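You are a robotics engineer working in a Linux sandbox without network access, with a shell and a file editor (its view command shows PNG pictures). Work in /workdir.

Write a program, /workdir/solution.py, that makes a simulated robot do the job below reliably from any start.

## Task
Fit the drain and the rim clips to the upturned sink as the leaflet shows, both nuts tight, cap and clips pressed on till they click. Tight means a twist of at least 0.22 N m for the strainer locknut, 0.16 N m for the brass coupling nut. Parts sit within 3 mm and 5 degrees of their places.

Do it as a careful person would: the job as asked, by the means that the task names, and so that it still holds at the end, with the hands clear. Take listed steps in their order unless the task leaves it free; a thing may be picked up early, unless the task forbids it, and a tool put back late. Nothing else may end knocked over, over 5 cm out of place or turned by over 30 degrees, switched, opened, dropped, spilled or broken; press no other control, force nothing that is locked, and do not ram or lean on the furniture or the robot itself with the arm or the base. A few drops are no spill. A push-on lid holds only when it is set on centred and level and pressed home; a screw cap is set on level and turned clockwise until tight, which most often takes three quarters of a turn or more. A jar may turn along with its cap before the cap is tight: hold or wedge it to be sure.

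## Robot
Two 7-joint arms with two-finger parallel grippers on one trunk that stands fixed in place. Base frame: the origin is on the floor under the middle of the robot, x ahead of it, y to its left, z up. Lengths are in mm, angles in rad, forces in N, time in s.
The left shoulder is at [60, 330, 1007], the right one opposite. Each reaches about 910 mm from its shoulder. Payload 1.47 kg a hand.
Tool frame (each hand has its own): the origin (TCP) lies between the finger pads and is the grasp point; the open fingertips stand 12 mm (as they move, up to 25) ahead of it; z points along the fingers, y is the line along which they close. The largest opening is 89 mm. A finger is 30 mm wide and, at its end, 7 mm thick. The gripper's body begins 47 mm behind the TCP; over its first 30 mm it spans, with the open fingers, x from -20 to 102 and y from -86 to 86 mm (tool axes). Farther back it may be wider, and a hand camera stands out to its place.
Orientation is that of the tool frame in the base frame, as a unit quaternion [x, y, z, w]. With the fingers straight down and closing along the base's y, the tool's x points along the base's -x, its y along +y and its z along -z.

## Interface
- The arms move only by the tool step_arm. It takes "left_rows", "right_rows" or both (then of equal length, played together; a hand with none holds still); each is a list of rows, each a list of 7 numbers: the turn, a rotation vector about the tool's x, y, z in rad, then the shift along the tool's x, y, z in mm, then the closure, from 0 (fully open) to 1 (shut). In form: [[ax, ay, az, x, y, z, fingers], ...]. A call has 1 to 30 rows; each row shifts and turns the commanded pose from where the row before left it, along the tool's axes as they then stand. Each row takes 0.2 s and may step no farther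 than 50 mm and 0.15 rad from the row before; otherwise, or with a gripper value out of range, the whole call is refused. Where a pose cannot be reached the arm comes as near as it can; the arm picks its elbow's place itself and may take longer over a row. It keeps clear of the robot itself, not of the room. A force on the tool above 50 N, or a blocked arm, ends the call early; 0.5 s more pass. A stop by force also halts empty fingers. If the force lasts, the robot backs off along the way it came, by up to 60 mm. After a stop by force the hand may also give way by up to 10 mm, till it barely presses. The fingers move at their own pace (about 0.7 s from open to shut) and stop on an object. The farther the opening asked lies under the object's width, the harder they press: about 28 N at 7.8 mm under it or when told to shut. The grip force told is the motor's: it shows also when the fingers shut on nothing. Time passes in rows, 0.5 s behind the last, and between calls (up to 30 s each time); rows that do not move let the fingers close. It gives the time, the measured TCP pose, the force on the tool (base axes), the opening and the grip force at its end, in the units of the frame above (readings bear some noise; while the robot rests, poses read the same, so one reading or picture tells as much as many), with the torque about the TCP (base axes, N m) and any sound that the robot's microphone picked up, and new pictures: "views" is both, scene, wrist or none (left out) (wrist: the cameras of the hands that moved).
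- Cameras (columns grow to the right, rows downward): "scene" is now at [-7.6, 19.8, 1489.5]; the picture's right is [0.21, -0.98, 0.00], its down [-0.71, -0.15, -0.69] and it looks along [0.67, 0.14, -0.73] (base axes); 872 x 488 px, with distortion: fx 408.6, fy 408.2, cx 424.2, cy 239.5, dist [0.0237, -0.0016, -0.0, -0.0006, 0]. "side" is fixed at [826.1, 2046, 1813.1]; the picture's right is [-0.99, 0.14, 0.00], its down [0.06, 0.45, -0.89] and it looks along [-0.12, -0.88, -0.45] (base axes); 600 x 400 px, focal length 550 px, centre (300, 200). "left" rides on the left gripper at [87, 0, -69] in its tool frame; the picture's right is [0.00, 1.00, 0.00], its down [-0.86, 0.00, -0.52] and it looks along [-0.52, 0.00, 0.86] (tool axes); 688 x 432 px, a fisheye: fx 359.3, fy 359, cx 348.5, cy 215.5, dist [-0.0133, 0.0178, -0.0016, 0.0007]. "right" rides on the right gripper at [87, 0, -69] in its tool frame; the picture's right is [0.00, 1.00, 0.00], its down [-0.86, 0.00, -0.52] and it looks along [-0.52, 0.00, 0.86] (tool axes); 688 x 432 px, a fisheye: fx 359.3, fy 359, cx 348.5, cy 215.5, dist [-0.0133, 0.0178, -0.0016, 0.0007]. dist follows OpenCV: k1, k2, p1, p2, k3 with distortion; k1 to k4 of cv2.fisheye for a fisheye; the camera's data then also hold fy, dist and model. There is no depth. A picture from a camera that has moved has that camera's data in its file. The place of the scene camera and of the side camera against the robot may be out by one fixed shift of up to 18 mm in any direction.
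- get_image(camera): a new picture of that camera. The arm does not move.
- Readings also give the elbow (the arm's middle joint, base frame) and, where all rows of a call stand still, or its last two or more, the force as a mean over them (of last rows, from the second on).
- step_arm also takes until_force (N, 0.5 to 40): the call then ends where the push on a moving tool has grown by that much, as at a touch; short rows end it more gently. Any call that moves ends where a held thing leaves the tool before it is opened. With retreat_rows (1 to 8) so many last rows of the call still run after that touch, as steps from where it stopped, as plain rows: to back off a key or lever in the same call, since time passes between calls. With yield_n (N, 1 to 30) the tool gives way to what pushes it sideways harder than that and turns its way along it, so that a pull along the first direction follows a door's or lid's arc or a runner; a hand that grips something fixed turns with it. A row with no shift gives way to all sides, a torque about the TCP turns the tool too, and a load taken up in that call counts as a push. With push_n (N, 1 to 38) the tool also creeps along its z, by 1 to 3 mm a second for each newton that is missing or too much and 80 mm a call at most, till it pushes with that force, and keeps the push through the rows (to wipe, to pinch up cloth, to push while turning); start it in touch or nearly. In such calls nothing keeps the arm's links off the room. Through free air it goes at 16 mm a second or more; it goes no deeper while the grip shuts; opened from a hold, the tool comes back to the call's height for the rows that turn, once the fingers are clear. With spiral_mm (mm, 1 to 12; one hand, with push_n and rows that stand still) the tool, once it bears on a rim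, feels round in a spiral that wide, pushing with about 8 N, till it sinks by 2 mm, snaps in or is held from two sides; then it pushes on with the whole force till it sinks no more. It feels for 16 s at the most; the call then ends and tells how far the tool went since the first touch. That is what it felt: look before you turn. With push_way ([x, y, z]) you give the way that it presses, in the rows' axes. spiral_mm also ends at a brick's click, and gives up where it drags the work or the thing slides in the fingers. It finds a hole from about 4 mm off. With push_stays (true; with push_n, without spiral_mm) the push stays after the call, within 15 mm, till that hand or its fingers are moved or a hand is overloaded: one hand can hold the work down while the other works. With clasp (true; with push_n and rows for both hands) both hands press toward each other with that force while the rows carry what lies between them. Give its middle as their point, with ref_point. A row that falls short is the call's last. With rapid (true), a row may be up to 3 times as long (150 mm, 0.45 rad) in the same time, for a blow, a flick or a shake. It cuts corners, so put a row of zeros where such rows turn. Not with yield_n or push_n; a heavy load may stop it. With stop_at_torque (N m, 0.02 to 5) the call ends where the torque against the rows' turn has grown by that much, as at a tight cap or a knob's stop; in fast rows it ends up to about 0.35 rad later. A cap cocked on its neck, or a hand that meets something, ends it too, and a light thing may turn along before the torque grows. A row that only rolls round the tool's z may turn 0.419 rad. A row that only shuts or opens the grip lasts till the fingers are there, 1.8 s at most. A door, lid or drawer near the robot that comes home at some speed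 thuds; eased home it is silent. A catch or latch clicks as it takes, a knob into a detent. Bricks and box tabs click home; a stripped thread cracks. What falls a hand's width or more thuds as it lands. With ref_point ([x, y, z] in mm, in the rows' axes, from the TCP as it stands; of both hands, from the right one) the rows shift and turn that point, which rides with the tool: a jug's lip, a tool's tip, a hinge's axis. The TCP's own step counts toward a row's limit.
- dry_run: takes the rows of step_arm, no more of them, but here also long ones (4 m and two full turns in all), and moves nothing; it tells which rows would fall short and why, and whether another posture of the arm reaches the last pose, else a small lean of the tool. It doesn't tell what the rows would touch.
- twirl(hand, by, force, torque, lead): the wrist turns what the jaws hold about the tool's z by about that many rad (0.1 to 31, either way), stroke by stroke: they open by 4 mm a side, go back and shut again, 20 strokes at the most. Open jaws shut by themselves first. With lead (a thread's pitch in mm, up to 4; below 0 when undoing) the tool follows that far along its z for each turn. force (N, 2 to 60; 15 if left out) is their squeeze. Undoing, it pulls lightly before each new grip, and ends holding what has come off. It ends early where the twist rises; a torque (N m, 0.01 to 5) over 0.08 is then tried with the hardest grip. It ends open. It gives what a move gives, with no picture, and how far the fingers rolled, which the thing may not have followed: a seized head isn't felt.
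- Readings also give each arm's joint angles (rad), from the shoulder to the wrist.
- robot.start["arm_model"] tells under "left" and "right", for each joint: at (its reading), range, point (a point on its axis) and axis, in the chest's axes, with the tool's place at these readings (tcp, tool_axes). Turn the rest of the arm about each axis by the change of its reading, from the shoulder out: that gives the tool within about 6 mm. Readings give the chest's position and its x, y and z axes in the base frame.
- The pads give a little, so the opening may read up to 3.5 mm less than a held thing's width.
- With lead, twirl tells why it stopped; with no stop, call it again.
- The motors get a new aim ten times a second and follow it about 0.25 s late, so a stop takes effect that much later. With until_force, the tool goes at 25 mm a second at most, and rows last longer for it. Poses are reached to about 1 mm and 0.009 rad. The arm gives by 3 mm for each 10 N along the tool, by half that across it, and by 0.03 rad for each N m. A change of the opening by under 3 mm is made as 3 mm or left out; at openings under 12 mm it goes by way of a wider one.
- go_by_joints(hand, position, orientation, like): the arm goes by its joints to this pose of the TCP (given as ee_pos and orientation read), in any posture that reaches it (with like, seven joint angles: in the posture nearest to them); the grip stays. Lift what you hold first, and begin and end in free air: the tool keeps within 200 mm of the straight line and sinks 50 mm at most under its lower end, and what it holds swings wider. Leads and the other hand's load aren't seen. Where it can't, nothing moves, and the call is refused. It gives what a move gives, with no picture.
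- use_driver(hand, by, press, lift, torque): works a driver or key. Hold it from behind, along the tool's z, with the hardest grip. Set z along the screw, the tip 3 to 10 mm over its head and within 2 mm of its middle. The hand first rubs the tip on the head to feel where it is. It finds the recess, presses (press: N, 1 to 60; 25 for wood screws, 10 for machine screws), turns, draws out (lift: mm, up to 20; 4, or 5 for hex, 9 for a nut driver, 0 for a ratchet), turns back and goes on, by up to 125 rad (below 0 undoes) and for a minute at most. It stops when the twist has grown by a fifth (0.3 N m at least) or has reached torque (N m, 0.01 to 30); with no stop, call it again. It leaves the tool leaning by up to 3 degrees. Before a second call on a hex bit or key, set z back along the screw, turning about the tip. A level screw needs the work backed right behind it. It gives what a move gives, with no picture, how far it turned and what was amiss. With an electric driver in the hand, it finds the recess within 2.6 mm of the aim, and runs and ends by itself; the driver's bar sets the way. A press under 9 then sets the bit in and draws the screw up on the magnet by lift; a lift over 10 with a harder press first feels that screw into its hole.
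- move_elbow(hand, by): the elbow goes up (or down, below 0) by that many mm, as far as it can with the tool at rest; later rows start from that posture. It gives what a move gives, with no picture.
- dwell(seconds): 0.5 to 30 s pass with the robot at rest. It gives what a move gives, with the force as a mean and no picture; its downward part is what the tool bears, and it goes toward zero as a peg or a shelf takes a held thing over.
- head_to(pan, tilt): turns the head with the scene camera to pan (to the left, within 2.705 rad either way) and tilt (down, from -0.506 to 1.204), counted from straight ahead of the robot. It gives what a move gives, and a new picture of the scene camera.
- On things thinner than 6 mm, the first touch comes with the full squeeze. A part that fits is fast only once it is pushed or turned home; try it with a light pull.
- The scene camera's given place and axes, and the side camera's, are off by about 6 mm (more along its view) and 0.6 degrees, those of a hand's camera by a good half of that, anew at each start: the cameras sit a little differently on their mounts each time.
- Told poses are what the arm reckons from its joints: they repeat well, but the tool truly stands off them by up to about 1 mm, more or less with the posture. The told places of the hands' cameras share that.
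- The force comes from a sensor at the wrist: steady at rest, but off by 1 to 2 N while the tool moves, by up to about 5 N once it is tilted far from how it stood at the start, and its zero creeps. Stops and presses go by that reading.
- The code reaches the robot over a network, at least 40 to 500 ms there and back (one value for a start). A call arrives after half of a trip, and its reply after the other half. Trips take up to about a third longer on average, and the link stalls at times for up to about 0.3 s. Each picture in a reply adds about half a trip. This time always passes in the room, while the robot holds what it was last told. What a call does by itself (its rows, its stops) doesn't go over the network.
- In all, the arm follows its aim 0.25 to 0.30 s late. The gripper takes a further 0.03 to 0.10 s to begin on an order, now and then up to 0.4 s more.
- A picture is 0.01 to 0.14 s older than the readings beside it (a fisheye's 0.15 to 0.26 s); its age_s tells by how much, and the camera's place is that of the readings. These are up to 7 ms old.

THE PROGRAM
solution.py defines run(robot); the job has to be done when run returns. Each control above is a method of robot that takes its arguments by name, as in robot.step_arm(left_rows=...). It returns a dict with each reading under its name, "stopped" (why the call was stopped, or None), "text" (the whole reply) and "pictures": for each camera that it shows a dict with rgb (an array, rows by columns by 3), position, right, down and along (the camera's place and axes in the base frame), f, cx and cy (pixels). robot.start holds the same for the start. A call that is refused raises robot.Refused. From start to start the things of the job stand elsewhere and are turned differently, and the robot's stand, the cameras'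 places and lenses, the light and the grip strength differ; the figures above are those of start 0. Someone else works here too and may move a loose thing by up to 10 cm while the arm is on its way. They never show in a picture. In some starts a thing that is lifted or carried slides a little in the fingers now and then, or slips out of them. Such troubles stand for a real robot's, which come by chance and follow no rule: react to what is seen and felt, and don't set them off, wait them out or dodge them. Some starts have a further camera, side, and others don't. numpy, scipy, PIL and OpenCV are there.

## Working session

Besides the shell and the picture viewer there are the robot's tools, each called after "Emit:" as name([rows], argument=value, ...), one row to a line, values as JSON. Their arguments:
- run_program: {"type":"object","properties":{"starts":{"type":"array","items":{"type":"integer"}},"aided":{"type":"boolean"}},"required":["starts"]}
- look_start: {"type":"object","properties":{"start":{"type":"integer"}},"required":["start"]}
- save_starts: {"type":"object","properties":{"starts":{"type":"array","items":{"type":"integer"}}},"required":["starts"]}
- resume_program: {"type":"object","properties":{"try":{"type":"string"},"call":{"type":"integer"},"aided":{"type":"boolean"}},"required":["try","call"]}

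Start 0 reads:
time_s: 0.0
left_ee_pos: [366.7, 375.1, 1090.0]
left_orientation: [0.0, 1.0, 0.001, -0.001]
left_contact_force: [0.0, 0.0, 0.0]
left_wrist_torque: [0.0, 0.0, 0.0]
left_finger_gap: 88.8
left_finger_force: 0.1
left_joint angles: [-0.963, -0.705, 0.543, 2.187, 0.34, 1.585, 2.613]
left_elbow: [-6.2, 187.0, 1259.0]
right_ee_pos: [462.9, 1.6, 1081.8]
right_orientation: [0.0, 1.0, 0.0, 0.0]
right_contact_force: [0.0, 0.0, 0.0]
right_wrist_torque: [0.0, 0.0, 0.0]
right_finger_gap: 88.8
right_finger_force: 0.1
right_joint angles: [0.503, 0.157, 0.209, 1.524, -0.033, 1.463, -2.428]
right_elbow: [140.1, -273.8, 1288.0]
chest position: [-0.1, 0.1, 1007.0]
chest axes: [[1.0, 0.0, 0.0], [0.0, 1.0, 0.0], [0.0, 0.0, 1.0]]
head pan, tilt: [0.206, 0.813]
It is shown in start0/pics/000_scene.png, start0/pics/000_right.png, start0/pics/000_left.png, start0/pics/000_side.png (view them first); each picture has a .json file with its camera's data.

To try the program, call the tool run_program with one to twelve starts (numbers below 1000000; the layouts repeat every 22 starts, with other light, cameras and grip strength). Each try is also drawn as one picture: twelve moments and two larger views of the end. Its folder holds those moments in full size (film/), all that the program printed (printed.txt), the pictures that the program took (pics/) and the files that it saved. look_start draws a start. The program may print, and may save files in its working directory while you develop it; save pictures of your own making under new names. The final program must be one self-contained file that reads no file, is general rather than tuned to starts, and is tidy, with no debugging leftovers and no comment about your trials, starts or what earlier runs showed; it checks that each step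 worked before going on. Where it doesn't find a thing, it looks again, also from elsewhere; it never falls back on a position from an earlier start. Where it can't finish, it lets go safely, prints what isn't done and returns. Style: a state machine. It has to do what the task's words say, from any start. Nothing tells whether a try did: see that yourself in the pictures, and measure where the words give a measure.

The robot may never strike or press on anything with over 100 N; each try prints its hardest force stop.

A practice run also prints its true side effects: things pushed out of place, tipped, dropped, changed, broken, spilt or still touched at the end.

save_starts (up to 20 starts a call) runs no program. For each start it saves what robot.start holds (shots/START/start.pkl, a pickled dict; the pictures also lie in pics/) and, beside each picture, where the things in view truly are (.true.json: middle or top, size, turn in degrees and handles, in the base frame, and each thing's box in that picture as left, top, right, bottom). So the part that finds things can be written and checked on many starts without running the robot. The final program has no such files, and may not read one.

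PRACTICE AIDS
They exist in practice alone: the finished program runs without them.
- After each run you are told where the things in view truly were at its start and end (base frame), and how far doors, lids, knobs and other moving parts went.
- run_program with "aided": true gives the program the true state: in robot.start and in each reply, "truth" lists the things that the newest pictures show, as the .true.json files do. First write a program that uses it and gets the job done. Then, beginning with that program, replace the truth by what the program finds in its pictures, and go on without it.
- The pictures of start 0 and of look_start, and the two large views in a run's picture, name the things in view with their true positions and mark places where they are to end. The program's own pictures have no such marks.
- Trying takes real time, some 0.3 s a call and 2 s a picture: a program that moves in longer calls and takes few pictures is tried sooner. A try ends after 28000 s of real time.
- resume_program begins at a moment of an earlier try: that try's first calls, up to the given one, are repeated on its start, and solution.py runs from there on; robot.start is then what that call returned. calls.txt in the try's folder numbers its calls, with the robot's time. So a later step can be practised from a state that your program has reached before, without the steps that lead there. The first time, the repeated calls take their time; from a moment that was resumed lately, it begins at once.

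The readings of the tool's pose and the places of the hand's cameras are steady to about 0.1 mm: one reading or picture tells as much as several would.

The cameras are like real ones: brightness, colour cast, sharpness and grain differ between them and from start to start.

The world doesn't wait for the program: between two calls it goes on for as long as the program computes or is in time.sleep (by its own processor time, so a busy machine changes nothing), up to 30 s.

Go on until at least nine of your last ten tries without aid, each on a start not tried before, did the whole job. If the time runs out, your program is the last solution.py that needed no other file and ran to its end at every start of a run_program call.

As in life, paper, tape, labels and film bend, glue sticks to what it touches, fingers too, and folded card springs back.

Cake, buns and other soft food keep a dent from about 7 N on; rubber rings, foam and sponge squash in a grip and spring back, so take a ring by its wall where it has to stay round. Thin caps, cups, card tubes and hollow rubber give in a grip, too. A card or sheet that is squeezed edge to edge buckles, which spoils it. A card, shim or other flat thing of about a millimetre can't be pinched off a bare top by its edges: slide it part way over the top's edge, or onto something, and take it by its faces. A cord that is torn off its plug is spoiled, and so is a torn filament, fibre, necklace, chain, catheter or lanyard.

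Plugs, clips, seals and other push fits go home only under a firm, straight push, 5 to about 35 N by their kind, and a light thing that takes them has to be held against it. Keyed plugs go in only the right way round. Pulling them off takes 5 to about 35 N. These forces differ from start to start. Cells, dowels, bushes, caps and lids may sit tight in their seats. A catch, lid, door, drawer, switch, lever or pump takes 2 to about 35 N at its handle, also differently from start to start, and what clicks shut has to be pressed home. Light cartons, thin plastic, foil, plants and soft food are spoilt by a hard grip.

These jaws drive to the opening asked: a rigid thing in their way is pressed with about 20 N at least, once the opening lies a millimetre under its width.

```bash
cd /workdir; ls -laR . | head -50; for f in start0/pics/*.json; do echo $f; cat $f; echo; done; nproc; free -g; python3 -V
```

```text
.:
total 16
drwxr-xr-x  4 agent agent 4096 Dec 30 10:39 .
drwxr-xr-x 22 root  root  4096 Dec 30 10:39 ..
drwxr-xr-x  2 agent agent 4096 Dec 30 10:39 pics
drwxr-xr-x  3 agent agent 4096 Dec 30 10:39 start0

./pics:
total 8
drwxr-xr-x 2 agent agent 4096 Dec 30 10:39 .
drwxr-xr-x 4 agent agent 4096 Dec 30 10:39 ..

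./start0:
total 12
drwxr-xr-x 3 agent agent 4096 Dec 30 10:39 .
drwxr-xr-x 4 agent agent 4096 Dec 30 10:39 ..
drwxr-xr-x 2 agent agent 4096 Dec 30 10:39 pics

./start0/pics:
total 1908
drwxr-xr-x 2 agent agent   4096 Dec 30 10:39 .
drwxr-xr-x 3 agent agent   4096 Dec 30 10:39 ..
-rw-r--r-- 1 agent agent    270 Jan  1  1970 000_left.json
-rw-r--r-- 1 agent agent 471770 Jan  1  1970 000_left.png
-rw-r--r-- 1 agent agent    265 Jan  1  1970 000_right.json
-rw-r--r-- 1 agent agent 436410 Jan  1  1970 000_right.png
-rw-r--r-- 1 agent agent    270 Jan  1  1970 000_scene.json
-rw-r--r-- 1 agent agent 602531 Jan  1  1970 000_scene.png
-rw-r--r-- 1 agent agent    195 Jan  1  1970 000_side.json
-rw-r--r-- 1 agent agent 408217 Jan  1  1970 000_side.png
start0/pics/000_left.json
{"position": [280.8, 374.8, 1159.8], "right": [-0.0004, 1.0, 0.0025], "down": [0.8577, -0.001, 0.5142], "along": [0.5142, 0.0023, -0.8577], "f": 359.3, "cx": 348.5, "cy": 215.5, "fy": 359.0, "dist": [-0.0133, 0.0178, -0.0016, 0.0007], "model": "fisheye", "age_s": 0.244}
start0/pics/000_right.json
{"position": [375.4, 2.2, 1150.5], "right": [0.0, 1.0, 0.0012], "down": [0.8566, -0.0007, 0.5161], "along": [0.5161, 0.0011, -0.8566], "f": 359.3, "cx": 348.5, "cy": 215.5, "fy": 359.0, "dist": [-0.0133, 0.0178, -0.0016, 0.0007], "model": "fisheye", "age_s": 0.178}
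start0/pics/000_scene.json
{"position": [-7.6, 19.8, 1489.5], "right": [0.2052, -0.9787, 0.0], "down": [-0.7111, -0.1491, -0.6871], "along": [0.6725, 0.141, -0.7266], "f": 408.6, "cx": 424.2, "cy": 239.5, "fy": 408.2, "dist": [0.0237, -0.0016, -0.0, -0.0006, 0], "model": "radial", "age_s": 0.025}
start0/pics/000_side.json
{"position": [826.1, 2046.0, 1813.1], "right": [-0.9907, 0.1362, 0.0], "down": [0.0616, 0.4478, -0.892], "along": [-0.1215, -0.8837, -0.452], "f": 549.5, "cx": 300.0, "cy": 200.0, "age_s": 0.026}
2
               total        used        free      shared  buff/cache   available
Mem:               3           0           3           0           0           3
Swap:              0           0           0
Python 3.13.15
```

View /workdir/start0/pics/000_scene.png

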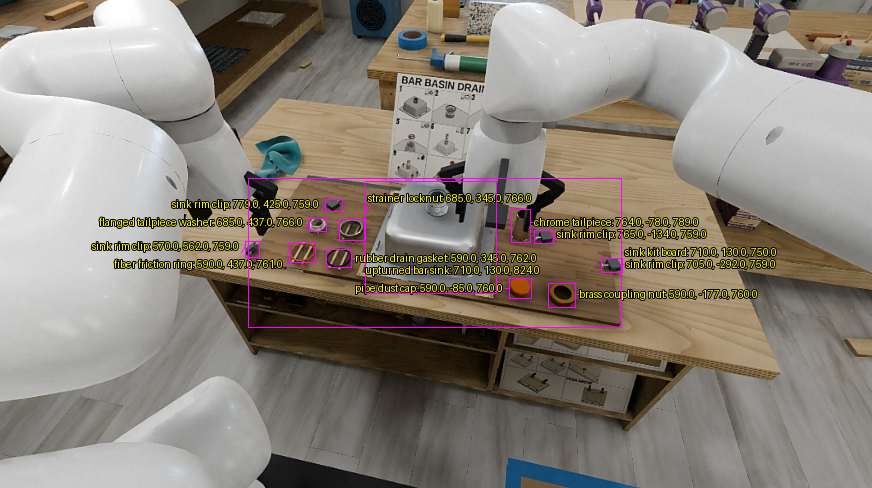

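View /workdir/start0/pics/000_right.png

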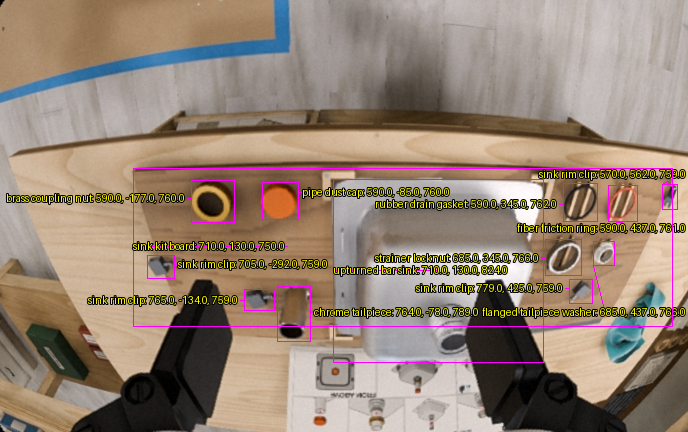

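View /workdir/start0/pics/000_left.png

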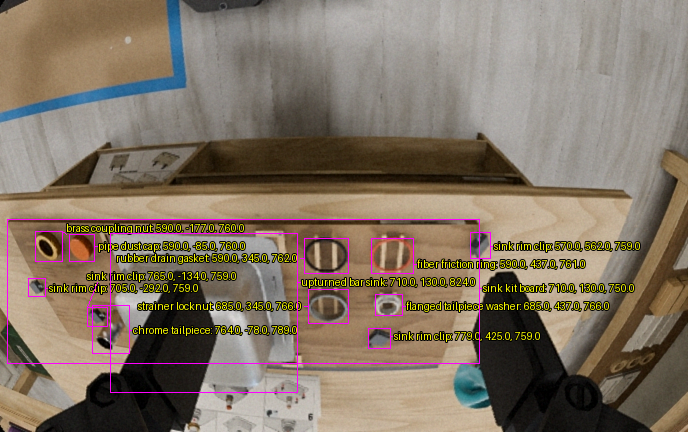

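View /workdir/start0/pics/000_side.png

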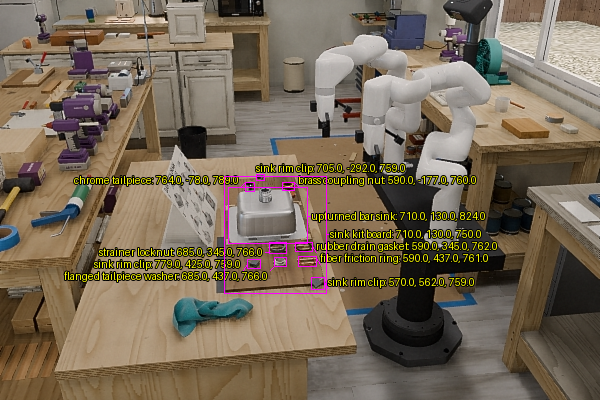

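Emit:
save_starts(starts=[0,1,2,3,4,5,6,7,8,9,10,11])

```text
shots/0: start.pkl, pics/000_scene.true.json, pics/000_right.true.json, pics/000_left.true.json, pics/000_side.true.json
shots/1: start.pkl, pics/000_scene.true.json, pics/000_right.true.json, pics/000_left.true.json, pics/000_side.true.json
shots/2: start.pkl, pics/000_scene.true.json, pics/000_right.true.json, pics/000_left.true.json, pics/000_side.true.json
shots/3: start.pkl, pics/000_scene.true.json, pics/000_right.true.json, pics/000_left.true.json, pics/000_side.true.json
shots/4: start.pkl, pics/000_scene.true.json, pics/000_right.true.json, pics/000_left.true.json, pics/000_side.true.json
shots/5: start.pkl, pics/000_scene.true.json, pics/000_right.true.json, pics/000_left.true.json, pics/000_side.true.json
shots/6: start.pkl, pics/000_scene.true.json, pics/000_right.true.json, pics/000_left.true.json, pics/000_side.true.json
shots/7: start.pkl, pics/000_scene.true.json, pics/000_right.true.json, pics/000_left.true.json, pics/000_side.true.json
shots/8: start.pkl, pics/000_scene.true.json, pics/000_right.true.json, pics/000_left.true.json, pics/000_side.true.json
shots/9: start.pkl, pics/000_scene.true.json, pics/000_right.true.json, pics/000_left.true.json
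shots/10: start.pkl, pics/000_scene.true.json, pics/000_right.true.json, pics/000_left.true.json, pics/000_side.true.json
shots/11: start.pkl, pics/000_scene.true.json, pics/000_right.true.json, pics/000_left.true.json, pics/000_side.true.json
```

```bash
cd /workdir; ls -R shots | head -30; cat shots/0/pics/000_scene.true.json; echo; python3 -c "
import pickle
s=pickle.load(open('shots/0/start.pkl','rb'))
for k,v in s.items():
    if k=='pictures':
        for c,p in v.items(): print(c,{a:(b if a!='rgb' else b.shape) for a,b in p.items()})
    else: print(k,':',v)
"
```

```text
shots:
0
1
10
11
2
3
4
5
6
7
8
9

shots/0:
pics
start.pkl

shots/0/pics:
000_left.json
000_left.png
000_left.true.json
000_right.json
000_right.png
000_right.true.json
000_scene.json
000_scene.png
000_scene.true.json
000_side.json
000_side.png
{"time_s": 0.0, "things": [{"name": "rubber drain gasket", "centre": [590.0, 345.0, 762.0], "size": [60.0, 60.0, 4.0], "yaw": -90.0, "tilt": 0, "foot_top_z": [760.0, 764.0], "box": [326, 249, 351, 267]}, {"name": "fiber friction ring", "centre": [590.0, 437.0, 761.0], "size": [60.0, 60.0, 2.0], "yaw": -90.0, "tilt": 0, "foot_top_z": [760.0, 762.0], "box": [289, 243, 315, 262]}, {"name": "flanged tailpiece washer", "centre": [685.0, 437.0, 766.0], "size": [41.0, 41.0, 12.0], "yaw": -90.0, "tilt": 0, "foot_top_z": [760.0, 772.0], "box": [309, 218, 326, 231]}, {"name": "chrome tailpiece", "centre": [764.0, -78.0, 789.0], "size": [41.0, 41.0, 75.0], "yaw": -62.0, "tilt": 0, "foot_top_z": [752.0, 827.0], "box": [511, 209, 530, 242]}, {"name": "strainer locknut", "centre": [685.0, 345.0, 766.0], "size": [59.0, 59.0, 13.0], "yaw": -90.0, "tilt": 0, "foot_top_z": [760.0, 773.0], "box": [339, 219, 364, 240]}, {"name": "brass coupling nut", "centre": [590.0, -177.0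, 760.0], "size": [55.0, 55.0, 17.0], "yaw": -90.0, "tilt": 0, "foot_top_z": [752.0, 769.0], "box": [548, 283, 575, 307]}, {"name": "pipe dust cap", "centre": [590.0, -85.0, 760.0], "size": [45.0, 45.0, 17.0], "yaw": -90.0, "tilt": 0, "foot_top_z": [752.0, 769.0], "box": [509, 278, 531, 298]}, {"name": "sink rim clip", "centre": [779.0, 425.0, 759.0], "size": [14.0, 28.0, 42.0], "yaw": -31.0, "tilt": 90, "foot_top_z": [752.0, 766.0], "box": [325, 199, 342, 211]}, {"name": "sink rim clip", "centre": [570.0, 562.0, 759.0], "size": [14.0, 28.0, 42.0], "yaw": 90.0, "tilt": 73, "foot_top_z": [740.0, 778.0], "box": [245, 241, 259, 257]}, {"name": "sink rim clip", "centre": [705.0, -292.0, 759.0], "size": [14.0, 28.0, 42.0], "yaw": -113.0, "tilt": 90, "foot_top_z": [752.0, 766.0], "box": [601, 258, 622, 272]}, {"name": "sink rim clip", "centre": [765.0, -134.0, 759.0], "size": [14.0, 28.0, 42.0], "yaw": 110.0, "tilt": 90, "foot_top_z": [752.0, 766.0], "box": [534, 230, 553, 243]}, {"name": "upturned bar sink", "centre": [710.0, 130.0, 824.0], "size": [294.0, 294.0, 145.0], "yaw": -90.0, "tilt": 0, "foot_top_z": [752.0, 897.0], "box": [365, 181, 496, 293]}, {"name": "sink kit board", "centre": [710.0, 130.0, 750.0], "size": [860.0, 330.0, 20.0], "yaw": -90.0, "tilt": 0, "foot_top_z": [740.0, 760.0], "box": [248, 178, 621, 327]}]}
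stopped : None
text : time_s: 0.0
left_ee_pos: [366.7, 375.1, 1090.0]
left_orientation: [0.0, 1.0, 0.001, -0.001]
left_contact_force: [0.0, 0.0, 0.0]
left_wrist_torque: [0.0, 0.0, 0.0]
left_finger_gap: 88.8
left_finger_force: 0.1
left_joint angles: [-0.963, -0.705, 0.543, 2.187, 0.34, 1.585, 2.613]
left_elbow: [-6.2, 187.0, 1259.0]
right_ee_pos: [462.9, 1.6, 1081.8]
right_orientation: [0.0, 1.0, 0.0, 0.0]
right_contact_force: [0.0, 0.0, 0.0]
right_wrist_torque: [0.0, 0.0, 0.0]
right_finger_gap: 88.8
right_finger_force: 0.1
right_joint angles: [0.503, 0.157, 0.209, 1.524, -0.033, 1.463, -2.428]
right_elbow: [140.1, -273.8, 1288.0]
chest position: [-0.1, 0.1, 1007.0]
chest axes: [[1.0, 0.0, 0.0], [0.0, 1.0, 0.0], [0.0, 0.0, 1.0]]
head pan, tilt: [0.206, 0.813]
time_s : 0.0
left_ee_pos : [366.7, 375.1, 1090.0]
left_orientation : [0.0, 1.0, 0.001, -0.001]
left_contact_force : [0.0, 0.0, 0.0]
left_wrist_torque : [0.0, 0.0, 0.0]
left_finger_gap : 88.8
left_finger_force : 0.1
left_joint angles : [-0.963, -0.705, 0.543, 2.187, 0.34, 1.585, 2.613]
left_elbow : [-6.2, 187.0, 1259.0]
right_ee_pos : [462.9, 1.6, 1081.8]
right_orientation : [0.0, 1.0, 0.0, 0.0]
right_contact_force : [0.0, 0.0, 0.0]
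right_wrist_torque : [0.0, 0.0, 0.0]
right_finger_gap : 88.8
right_finger_force : 0.1
right_joint angles : [0.503, 0.157, 0.209, 1.524, -0.033, 1.463, -2.428]
right_elbow : [140.1, -273.8, 1288.0]
chest position : [-0.1, 0.1, 1007.0]
chest axes : [[1.0, 0.0, 0.0], [0.0, 1.0, 0.0], [0.0, 0.0, 1.0]]
head pan, tilt : [0.206, 0.813]
scene {'position': array([  -7.6,   19.8, 1489.5]), 'right': array([ 0.2052, -0.9787,  0.    ]), 'down': array([-0.7111, -0.1491, -0.6871]), 'along': array([ 0.6725,  0.141 , -0.7266]), 'f': 408.6, 'cx': 424.2, 'cy': 239.5, 'fy': 408.2, 'dist': array([ 0.0237, -0.0016, -0.    , -0.0006,  0.    ]), 'model': 'radial', 'age_s': 0.025, 'rgb': (488, 872, 3)}
right {'position': array([ 375.4,    2.2, 1150.5]), 'right': array([0.    , 1.    , 0.0012]), 'down': array([ 8.566e-01, -7.000e-04,  5.161e-01]), 'along': array([ 0.5161,  0.0011, -0.8566]), 'f': 359.3, 'cx': 348.5, 'cy': 215.5, 'fy': 359.0, 'dist': array([-0.0133,  0.0178, -0.0016,  0.0007]), 'model': 'fisheye', 'age_s': 0.178, 'rgb': (432, 688, 3)}
left {'position': array([ 280.8,  374.8, 1159.8]), 'right': array([-4.0e-04,  1.0e+00,  2.5e-03]), 'down': array([ 0.8577, -0.001 ,  0.5142]), 'along': array([ 0.5142,  0.0023, -0.8577]), 'f': 359.3, 'cx': 348.5, 'cy': 215.5, 'fy': 359.0, 'dist': array([-0.0133,  0.0178, -0.0016,  0.0007]), 'model': 'fisheye', 'age_s': 0.244, 'rgb': (432, 688, 3)}
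side {'position': array([ 826.1, 2046. , 1813.1]), 'right': array([-0.9907,  0.1362,  0.    ]), 'down': array([ 0.0616,  0.4478, -0.892 ]), 'along': array([-0.1215, -0.8837, -0.452 ]), 'f': 549.5, 'cx': 300.0, 'cy': 200.0, 'age_s': 0.026, 'rgb': (400, 600, 3)}
arm_model : {'left': {'at': [-0.96429, -0.70441, 0.54367, 2.18655, 0.33964, 1.58458, 2.61276], 'range': [[-3.05433, 3.05433], [-2.02458, 2.05949], [-3.05433, 3.05433], [-0.05236, 3.15905], [-3.05433, 3.05433], [-1.65806, 3.10669], [-3.05433, 3.05433]], 'point': [[60.0, 330.0, 0.0], [60.0, 330.0, 0.0], [-48.2, 174.1, 223.2], [-6.3, 186.7, 252.3], [301.7, 336.5, 329.6], [301.7, 336.5, 329.6], [367.2, 374.9, 232.5]], 'axis': [[0.0, 0.0, -1.0], [-0.8216, 0.57, 0.0], [0.3692, 0.5321, -0.7619], [-0.4785, 0.8117, 0.335], [-0.8636, -0.504, -0.0124], [-0.5041, 0.8636, 0.0019], [0.0022, -0.0009, 1.0]], 'slides': [False, False, False, False, False, False, False], 'tcp': [366.8, 375.0, 82.7], 'tool_axes': [[-1.0, 0.0005, 0.0022], [0.0005, 1.0, 0.0009], [-0.0022, 0.0009, -1.0]]}, 'right': {'at': [0.50248, 0.15778, 0.20874, 1.52402, -0.03299, 1.46328, -2.42863], 'range': [[-3.05433, 3.05433], [-2.02458, 2.05949], [-3.05433, 3.05433], [-0.05236, 3.15905], [-3.05433, 3.05433], [-1.65806, 3.10669], [-3.05433, 3.05433]], 'point': [[60.0, -330.0, 0.0], [60.0, -330.0, 0.0], [100.4, -307.8, 289.4], [139.6, -273.9, 281.3], [405.3, -47.8, 321.5], [405.3, -47.8, 321.5], [462.8, 1.9, 224.5]], 'axis': [[0.0, 0.0, 1.0], [-0.4817, 0.8764, 0.0], [0.1377, 0.0757, 0.9876], [-0.6505, 0.7588, 0.0326], [0.7525, 0.6497, -0.1075], [-0.6535, 0.7569, -0.0002], [0.0, -0.0002, -1.0]], 'slides': [False, False, False, False, False, False, False], 'tcp': [462.8, 1.8, 74.7], 'tool_axes': [[-1.0, 0.0008, 0.0], [0.0008, 1.0, -0.0002], [0.0, -0.0002, -1.0]]}}
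```

Emit:
save_starts(starts=[12,13,14,15,16,17,18,19,20,21])

```text
shots/12: start.pkl, pics/000_scene.true.json, pics/000_right.true.json, pics/000_left.true.json, pics/000_side.true.json
shots/13: start.pkl, pics/000_scene.true.json, pics/000_right.true.json, pics/000_left.true.json, pics/000_side.true.json
shots/14: start.pkl, pics/000_scene.true.json, pics/000_right.true.json, pics/000_left.true.json
shots/15: start.pkl, pics/000_scene.true.json, pics/000_right.true.json, pics/000_left.true.json, pics/000_side.true.json
shots/16: start.pkl, pics/000_scene.true.json, pics/000_right.true.json, pics/000_left.true.json, pics/000_side.true.json
shots/17: start.pkl, pics/000_scene.true.json, pics/000_right.true.json, pics/000_left.true.json, pics/000_side.true.json
shots/18: start.pkl, pics/000_scene.true.json, pics/000_right.true.json, pics/000_left.true.json
shots/19: start.pkl, pics/000_scene.true.json, pics/000_right.true.json, pics/000_left.true.json, pics/000_side.true.json
shots/20: start.pkl, pics/000_scene.true.json, pics/000_right.true.json, pics/000_left.true.json, pics/000_side.true.json
shots/21: start.pkl, pics/000_scene.true.json, pics/000_right.true.json, pics/000_left.true.json, pics/000_side.true.json
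```

```bash
cd /workdir; cat > tools_list.py <<'E'
import json,glob,pickle,sys
for s in range(22):
    th={}
    for f in glob.glob(f'shots/{s}/pics/*.true.json'):
        for t in json.load(open(f))['things']:
            th[(t['name'],tuple(t['centre']))]=t
    st=pickle.load(open(f'shots/{s}/start.pkl','rb'))
    print('---',s,'L',st['left_ee_pos'],'R',st['right_ee_pos'],'chest',st['chest position'],st['head pan, tilt'])
    for k in sorted(th):
        t=th[k]
        print('   %-25s'%t['name'],t['centre'],t['size'],t['yaw'],t['tilt'],t['foot_top_z'])
E
python3 tools_list.py | head -150
```

```text
--- 0 L [366.7, 375.1, 1090.0] R [462.9, 1.6, 1081.8] chest [-0.1, 0.1, 1007.0] [0.206, 0.813]
   brass coupling nut        [590.0, -177.0, 760.0] [55.0, 55.0, 17.0] -90.0 0 [752.0, 769.0]
   chrome tailpiece          [764.0, -78.0, 789.0] [41.0, 41.0, 75.0] -62.0 0 [752.0, 827.0]
   fiber friction ring       [590.0, 437.0, 761.0] [60.0, 60.0, 2.0] -90.0 0 [760.0, 762.0]
   flanged tailpiece washer  [685.0, 437.0, 766.0] [41.0, 41.0, 12.0] -90.0 0 [760.0, 772.0]
   pipe dust cap             [590.0, -85.0, 760.0] [45.0, 45.0, 17.0] -90.0 0 [752.0, 769.0]
   rubber drain gasket       [590.0, 345.0, 762.0] [60.0, 60.0, 4.0] -90.0 0 [760.0, 764.0]
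   sink kit board            [710.0, 130.0, 750.0] [860.0, 330.0, 20.0] -90.0 0 [740.0, 760.0]
   sink rim clip             [570.0, 562.0, 759.0] [14.0, 28.0, 42.0] 90.0 73 [740.0, 778.0]
   sink rim clip             [705.0, -292.0, 759.0] [14.0, 28.0, 42.0] -113.0 90 [752.0, 766.0]
   sink rim clip             [765.0, -134.0, 759.0] [14.0, 28.0, 42.0] 110.0 90 [752.0, 766.0]
   sink rim clip             [779.0, 425.0, 759.0] [14.0, 28.0, 42.0] -31.0 90 [752.0, 766.0]
   strainer locknut          [685.0, 345.0, 766.0] [59.0, 59.0, 13.0] -90.0 0 [760.0, 773.0]
   upturned bar sink         [710.0, 130.0, 824.0] [294.0, 294.0, 145.0] -90.0 0 [752.0, 897.0]
--- 1 L [378.7, 378.4, 1090.4] R [425.9, -493.8, 1058.1] chest [0.0, 0.0, 1007.1] [0.188, 0.826]
   brass coupling nut        [590.0, -177.0, 760.0] [55.0, 55.0, 17.0] -90.0 0 [752.0, 769.0]
   chrome tailpiece          [685.0, -85.0, 789.0] [41.0, 41.0, 75.0] -90.0 0 [752.0, 827.0]
   fiber friction ring       [590.0, 437.0, 761.0] [60.0, 60.0, 2.0] -90.0 0 [760.0, 762.0]
   flanged tailpiece washer  [685.0, 437.0, 766.0] [41.0, 41.0, 12.0] -90.0 0 [760.0, 772.0]
   pipe dust cap             [590.0, -85.0, 760.0] [45.0, 45.0, 17.0] -90.0 0 [752.0, 769.0]
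   rubber drain gasket       [590.0, 345.0, 762.0] [60.0, 60.0, 4.0] -90.0 0 [760.0, 764.0]
   sink rim clip             [669.0, 540.0, 759.0] [14.0, 28.0, 42.0] -41.0 90 [752.0, 766.0]
   sink rim clip             [686.0, 512.0, 759.0] [14.0, 28.0, 42.0] 148.0 90 [752.0, 766.0]
   sink rim clip             [762.0, -116.0, 759.0] [14.0, 28.0, 42.0] -154.0 90 [752.0, 766.0]
   sink rim clip             [763.0, -219.0, 759.0] [14.0, 28.0, 42.0] -35.0 90 [752.0, 766.0]
   strainer locknut          [685.0, 345.0, 766.0] [59.0, 59.0, 13.0] -90.0 0 [760.0, 773.0]
--- 2 L [347.4, 305.8, 1134.4] R [390.6, -27.7, 1081.7] chest [0.1, 0.0, 1006.7] [0.021, 0.831]
   brass coupling nut        [590.0, -177.0, 760.0] [55.0, 55.0, 17.0] -90.0 0 [752.0, 769.0]
   chrome tailpiece          [770.0, -162.0, 789.0] [41.0, 41.0, 75.0] -123.0 0 [752.0, 827.0]
   fiber friction ring       [590.0, 437.0, 761.0] [60.0, 60.0, 2.0] -90.0 0 [760.0, 762.0]
   flanged tailpiece washer  [685.0, 437.0, 766.0] [41.0, 41.0, 12.0] -90.0 0 [760.0, 772.0]
   pipe dust cap             [590.0, -85.0, 760.0] [45.0, 45.0, 17.0] -90.0 0 [752.0, 769.0]
   rubber drain gasket       [590.0, 345.0, 762.0] [60.0, 60.0, 4.0] -90.0 0 [760.0, 764.0]
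   sink rim clip             [677.0, -278.0, 759.0] [14.0, 28.0, 42.0] -16.0 90 [752.0, 766.0]
   sink rim clip             [703.0, -178.0, 759.0] [14.0, 28.0, 42.0] 124.0 90 [752.0, 766.0]
   sink rim clip             [750.0, 426.0, 759.0] [14.0, 28.0, 42.0] -44.0 90 [752.0, 766.0]
   sink rim clip             [762.0, 379.0, 759.0] [14.0, 28.0, 42.0] 12.0 90 [752.0, 766.0]
   strainer locknut          [685.0, 345.0, 766.0] [59.0, 59.0, 13.0] -90.0 0 [760.0, 773.0]
   upturned bar sink         [710.0, 130.0, 824.0] [294.0, 294.0, 145.0] -90.0 0 [752.0, 897.0]
--- 3 L [385.1, 256.9, 1112.5] R [413.7, -518.2, 1091.0] chest [-0.0, -0.1, 1007.1] [0.227, 0.859]
   brass coupling nut        [590.0, -227.0, 760.0] [55.0, 55.0, 17.0] -90.0 0 [752.0, 769.0]
   chrome tailpiece          [685.0, -135.0, 789.0] [41.0, 41.0, 75.0] -90.0 0 [752.0, 827.0]
   fiber friction ring       [590.0, 387.0, 761.0] [60.0, 60.0, 2.0] -90.0 0 [760.0, 762.0]
   flanged tailpiece washer  [685.0, 387.0, 766.0] [41.0, 41.0, 12.0] -90.0 0 [760.0, 772.0]
   pipe dust cap             [769.0, -114.0, 760.0] [45.0, 45.0, 17.0] -95.0 0 [752.0, 769.0]
   rubber drain gasket       [590.0, 295.0, 762.0] [60.0, 60.0, 4.0] -90.0 0 [760.0, 764.0]
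   sink rim clip             [555.0, 504.0, 759.0] [14.0, 28.0, 42.0] 132.0 90 [752.0, 766.0]
   sink rim clip             [737.0, 474.0, 759.0] [14.0, 28.0, 42.0] 35.0 90 [752.0, 766.0]
   sink rim clip             [756.0, -177.0, 759.0] [14.0, 28.0, 42.0] 154.0 90 [752.0, 766.0]
   sink rim clip             [762.0, -289.0, 759.0] [14.0, 28.0, 42.0] 80.0 90 [752.0, 766.0]
   strainer locknut          [685.0, 295.0, 766.0] [59.0, 59.0, 13.0] -90.0 0 [760.0, 773.0]
--- 4 L [367.0, 281.6, 1124.2] R [463.0, -15.6, 1042.5] chest [0.1, 0.1, 1007.0] [0.182, 0.805]
   brass coupling nut        [761.0, -160.0, 760.0] [55.0, 55.0, 17.0] 178.0 0 [752.0, 769.0]
   chrome tailpiece          [685.0, -85.0, 789.0] [41.0, 41.0, 75.0] -90.0 0 [752.0, 827.0]
   fiber friction ring       [590.0, 437.0, 761.0] [60.0, 60.0, 2.0] -90.0 0 [760.0, 762.0]
   flanged tailpiece washer  [685.0, 437.0, 766.0] [41.0, 41.0, 12.0] -90.0 0 [760.0, 772.0]
   pipe dust cap             [590.0, -85.0, 760.0] [45.0, 45.0, 17.0] -90.0 0 [752.0, 769.0]
   rubber drain gasket       [590.0, 345.0, 762.0] [60.0, 60.0, 4.0] -90.0 0 [760.0, 764.0]
   sink kit board            [710.0, 130.0, 750.0] [860.0, 330.0, 20.0] -90.0 0 [740.0, 760.0]
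   sink rim clip             [594.0, 570.0, 754.0] [14.0, 28.0, 42.0] 90.0 91 [740.0, 768.0]
   sink rim clip             [638.0, 537.0, 759.0] [14.0, 28.0, 42.0] 108.0 90 [752.0, 766.0]
   sink rim clip             [662.0, -258.0, 759.0] [14.0, 28.0, 42.0] -91.0 90 [752.0, 766.0]
   sink rim clip             [781.0, -101.0, 759.0] [14.0, 28.0, 42.0] -54.0 90 [752.0, 766.0]
   strainer locknut          [685.0, 345.0, 766.0] [59.0, 59.0, 13.0] -90.0 0 [760.0, 773.0]
   upturned bar sink         [710.0, 130.0, 824.0] [294.0, 294.0, 145.0] -90.0 0 [752.0, 897.0]
--- 5 L [419.1, 490.6, 1115.0] R [462.0, 19.0, 1066.2] chest [0.0, -0.1, 1007.0] [0.246, 0.817]
   brass coupling nut        [590.0, -127.0, 760.0] [55.0, 55.0, 17.0] -90.0 0 [752.0, 769.0]
   chrome tailpiece          [736.0, -38.0, 789.0] [41.0, 41.0, 75.0] 36.0 0 [752.0, 827.0]
   fiber friction ring       [590.0, 487.0, 761.0] [60.0, 60.0, 2.0] -90.0 0 [760.0, 762.0]
   flanged tailpiece washer  [685.0, 487.0, 766.0] [41.0, 41.0, 12.0] -90.0 0 [760.0, 772.0]
   pipe dust cap             [590.0, -35.0, 760.0] [45.0, 45.0, 17.0] -90.0 0 [752.0, 769.0]
   rubber drain gasket       [590.0, 395.0, 762.0] [60.0, 60.0, 4.0] -90.0 0 [760.0, 764.0]
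   sink kit board            [710.0, 180.0, 750.0] [860.0, 330.0, 20.0] -90.0 0 [740.0, 760.0]
   sink rim clip             [627.0, -240.0, 759.0] [14.0, 28.0, 42.0] -170.0 90 [752.0, 766.0]
   sink rim clip             [630.0, 588.0, 759.0] [14.0, 28.0, 42.0] 7.0 90 [752.0, 766.0]
   sink rim clip             [745.0, 505.0, 759.0] [14.0, 28.0, 42.0] 23.0 90 [752.0, 766.0]
   sink rim clip             [753.0, -93.0, 759.0] [14.0, 28.0, 42.0] 128.0 90 [752.0, 766.0]
   strainer locknut          [685.0, 395.0, 766.0] [59.0, 59.0, 13.0] -90.0 0 [760.0, 773.0]
   upturned bar sink         [710.0, 180.0, 824.0] [294.0, 294.0, 145.0] -90.0 0 [752.0, 897.0]
--- 6 L [357.2, 294.1, 1116.8] R [388.1, -51.0, 1064.8] chest [0.0, 0.0, 1007.1] [0.211, 0.826]
   brass coupling nut        [590.0, -177.0, 760.0] [55.0, 55.0, 17.0] -90.0 0 [752.0, 769.0]
   chrome tailpiece          [746.0, -198.0, 789.0] [41.0, 41.0, 75.0] -58.0 0 [752.0, 827.0]
   fiber friction ring       [590.0, 437.0, 761.0] [60.0, 60.0, 2.0] -90.0 0 [760.0, 762.0]
   flanged tailpiece washer  [685.0, 437.0, 766.0] [41.0, 41.0, 12.0] -90.0 0 [760.0, 772.0]
   pipe dust cap             [590.0, -85.0, 760.0] [45.0, 45.0, 17.0] -90.0 0 [752.0, 769.0]
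   rubber drain gasket       [590.0, 345.0, 762.0] [60.0, 60.0, 4.0] -90.0 0 [760.0, 764.0]
   sink rim clip             [537.0, -122.0, 752.0] [14.0, 28.0, 42.0] 176.0 74 [740.0, 765.0]
   sink rim clip             [605.0, 554.0, 759.0] [14.0, 28.0, 42.0] 88.0 90 [752.0, 766.0]
   sink rim clip             [737.0, 446.0, 759.0] [14.0, 28.0, 42.0] 149.0 90 [752.0, 766.0]
   sink rim clip             [756.0, -139.0, 759.0] [14.0, 28.0, 42.0] 50.0 90 [752.0, 766.0]
   strainer locknut          [685.0, 345.0, 766.0] [59.0, 59.0, 13.0] -90.0 0 [760.0, 773.0]
   upturned bar sink         [710.0, 130.0, 824.0] [294.0, 294.0, 145.0] -90.0 0 [752.0, 897.0]
--- 7 L [331.7, 323.1, 1150.0] R [459.4, -54.9, 1131.1] chest [0.1, -0.1, 1007.0] [0.204, 0.806]
   brass coupling nut        [590.0, -177.0, 760.0] [55.0, 55.0, 17.0] -90.0 0 [752.0, 769.0]
   chrome tailpiece          [761.0, -115.0, 789.0] [41.0, 41.0, 75.0] 142.0 0 [752.0, 827.0]
   fiber friction ring       [590.0, 437.0, 761.0] [60.0, 60.0, 2.0] -90.0 0 [760.0, 762.0]
   flanged tailpiece washer  [685.0, 437.0, 766.0] [41.0, 41.0, 12.0] -90.0 0 [760.0, 772.0]
   pipe dust cap             [590.0, -85.0, 760.0] [45.0, 45.0, 17.0] -90.0 0 [752.0, 769.0]
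   rubber drain gasket       [590.0, 345.0, 762.0] [60.0, 60.0, 4.0] -90.0 0 [760.0, 764.0]
   sink rim clip             [685.0, -177.0, 773.0] [14.0, 28.0, 42.0] -90.0 0 [752.0, 794.0]
   sink rim clip             [698.0, 561.0, 759.0] [14.0, 28.0, 42.0] 101.0 90 [752.0, 766.0]
   sink rim clip             [732.0, 426.0, 759.0] [14.0, 28.0, 42.0] -159.0 90 [752.0, 766.0]
   sink rim clip             [751.0, -214.0, 759.0] [14.0, 28.0, 42.0] 168.0 90 [752.0, 766.0]
   strainer locknut          [685.0, 345.0, 766.0] [59.0, 59.0, 13.0] -90.0 0 [760.0, 773.0]
   upturned bar sink         [710.0, 130.0, 824.0] [294.0, 294.0, 145.0] -90.0 0 [752.0, 897.0]
--- 8 L [379.3, 264.3, 1139.6] R [386.5, -63.1, 1105.0] chest [0.2, -0.1, 1007.0] [-0.035, 0.833]
   brass coupling nut        [590.0, -227.0, 760.0] [55.0, 55.0, 17.0] -90.0 0 [752.0, 769.0]
   chrome tailpiece          [738.0, -175.0, 789.0] [41.0, 41.0, 75.0] -33.0 0 [752.0, 827.0]
   fiber friction ring       [590.0, 387.0, 761.0] [60.0, 60.0, 2.0] -90.0 0 [760.0, 762.0]
   flanged tailpiece washer  [685.0, 387.0, 766.0] [41.0, 41.0, 12.0] -90.0 0 [760.0, 772.0]
   pipe dust cap             [590.0, -135.0, 760.0] [45.0, 45.0, 17.0] -90.0 0 [752.0, 769.0]
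   rubber drain gasket       [590.0, 295.0, 762.0] [60.0, 60.0, 4.0] -90.0 0 [760.0, 764.0]
   sink rim clip             [561.0, -337.0, 759.0] [14.0, 28.0, 42.0] -4.0 90 [752.0, 766.0]
   sink rim clip             [647.0, 460.0, 759.0] [14.0, 28.0, 42.0] -51.0 90 [752.0, 766.0]
   sink rim clip             [704.0, 451.0, 759.0] [14.0, 28.0, 42.0] -147.0 90 [752.0, 766.0]
   sink rim clip             [735.0, -100.0, 759.0] [14.0, 28.0, 42.0] 138.0 90 [752.0, 766.0]
   strainer locknut          [685.0, 295.0, 766.0] [59.0, 59.0, 13.0] -90.0 0 [760.0, 773.0]
--- 9 L [293.3, 655.5, 1129.2] R [382.0, -86.0, 1132.5] chest [0.2, -0.1, 1007.0] [0.035, 0.794]
   brass coupling nut        [590.0, -227.0, 760.0] [55.0, 55.0, 17.0] -90.0 0 [752.0, 769.0]
   chrome tailpiece          [739.0, -176.0, 789.0] [41.0, 41.0, 75.0] -30.0 0 [752.0, 827.0]
   fiber friction ring       [590.0, 387.0, 761.0] [60.0, 60.0, 2.0] -90.0 0 [760.0, 762.0]
   flanged tailpiece washer  [685.0, 387.0, 766.0] [41.0, 41.0, 12.0] -90.0 0 [760.0, 772.0]
   pipe dust cap             [590.0, -135.0, 760.0] [45.0, 45.0, 17.0] -90.0 0 [752.0, 769.0]
   rubber drain gasket       [590.0, 295.0, 762.0] [60.0, 60.0, 4.0] -90.0 0 [760.0, 764.0]
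   sink rim clip             [633.0, -300.0, 759.0] [14.0, 28.0, 42.0] -88.0 90 [752.0, 766.0]
   sink rim clip             [685.0, -227.0, 773.0] [14.0, 28.0, 42.0] -90.0 0 [752.0, 794.0]
   sink rim clip             [757.0, 253.0, 759.0] [14.0, 28.0, 42.0] -43.0 90 [752.0, 766.0]
   sink rim clip             [786.0, 385.0, 759.0] [14.0, 28.0, 42.0] -11.0 90 [752.0, 766.0]
   strainer locknut          [685.0, 295.0, 766.0] [59.0, 59.0, 13.0] -90.0 0 [760.0, 773.0]
--- 10 L [387.3, 252.9, 1084.7] R [411.7, -521.6, 1078.1] chest [-0.0, 0.1, 1006.9] [-0.03, 0.648]
   brass coupling nut        [774.0, -160.0, 760.0] [55.0, 55.0, 17.0] 155.0 0 [752.0, 769.0]
   chrome tailpiece          [685.0, -135.0, 789.0] [41.0, 41.0, 75.0] -90.0 0 [752.0, 827.0]
   fiber friction ring       [590.0, 387.0, 761.0] [60.0, 60.0, 2.0] -90.0 0 [760.0, 762.0]
   flanged tailpiece washer  [685.0, 387.0, 766.0] [41.0, 41.0, 12.0] -90.0 0 [760.0, 772.0]
   pipe dust cap             [590.0, -135.0, 760.0] [45.0, 45.0, 17.0] -90.0 0 [752.0, 769.0]
   rubber drain gasket       [590.0, 295.0, 762.0] [60.0, 60.0, 4.0] -90.0 0 [760.0, 764.0]
   sink rim clip             [531.0, 471.0, 752.0] [14.0, 28.0, 42.0] 177.0 74 [740.0, 765.0]
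   sink rim clip             [591.0, 483.0, 759.0] [14.0, 28.0, 42.0] -17.0 90 [752.0, 766.0]
   sink rim clip             [692.0, -314.0, 759.0] [14.0, 28.0, 42.0] 170.0 90 [752.0, 766.0]
   sink rim clip             [714.0, -243.0, 759.0] [14.0, 28.0, 42.0] -130.0 90 [752.0, 766.0]
   strainer locknut          [685.0, 295.0, 766.0] [59.0, 59.0, 13.0] -90.0 0 [760.0, 773.0]
--- 11 L [328.5, 212.8, 1151.9] R [483.6, -74.2, 1080.8] chest [0.1, 0.0, 1006.8] [0.155, 0.833]
   brass coupling nut        [590.0, -227.0, 760.0] [55.0, 55.0, 17.0] -90.0 0 [752.0, 769.0]
   chrome tailpiece          [762.0, -195.0, 789.0] [41.0, 41.0, 75.0] -45.0 0 [752.0, 827.0]
   fiber friction ring       [590.0, 387.0, 761.0] [60.0, 60.0, 2.0] -90.0 0 [760.0, 762.0]
   flanged tailpiece washer  [685.0, 387.0, 766.0] [41.0, 41.0, 12.0] -90.0 0 [760.0, 772.0]
   pipe dust cap             [763.0, -114.0, 760.0] [45.0, 45.0, 17.0] 100.0 0 [752.0, 769.0]
   rubber drain gasket       [590.0, 295.0, 762.0] [60.0, 60.0, 4.0] -90.0 0 [760.0, 764.0]
   sink kit board            [710.0, 80.0, 750.0] [860.0, 330.0, 20.0] -90.0 0 [740.0, 760.0]
   sink rim clip             [654.0, -318.0, 759.0] [14.0, 28.0, 42.0] -144.0 90 [752.0, 766.0]Traceback (most recent call last):
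  File "/workdir/tools_list.py", line 8, in <module>
    print('---',s,'L',st['left_ee_pos'],'R',st['right_ee_pos'],'chest',st['chest position'],st['head pan, tilt'])
                                                                                            ~~^^^^^^^^^^^^^^^^^^
KeyError: 'head pan, tilt'
```

```bash
cd /workdir; python3 -c "
from PIL import Image
import numpy as np
for j in range(2):
  W=Image.new('RGB',(872*2,488*3))
  for i in range(6):
    im=Image.open(f'shots/{i+6*j}/pics/000_scene.png'); W.paste(im,((i%2)*872,(i//2)*488))
  W.save(f'/tmp/m{j}.png')
"
```

```text
(no output)
```

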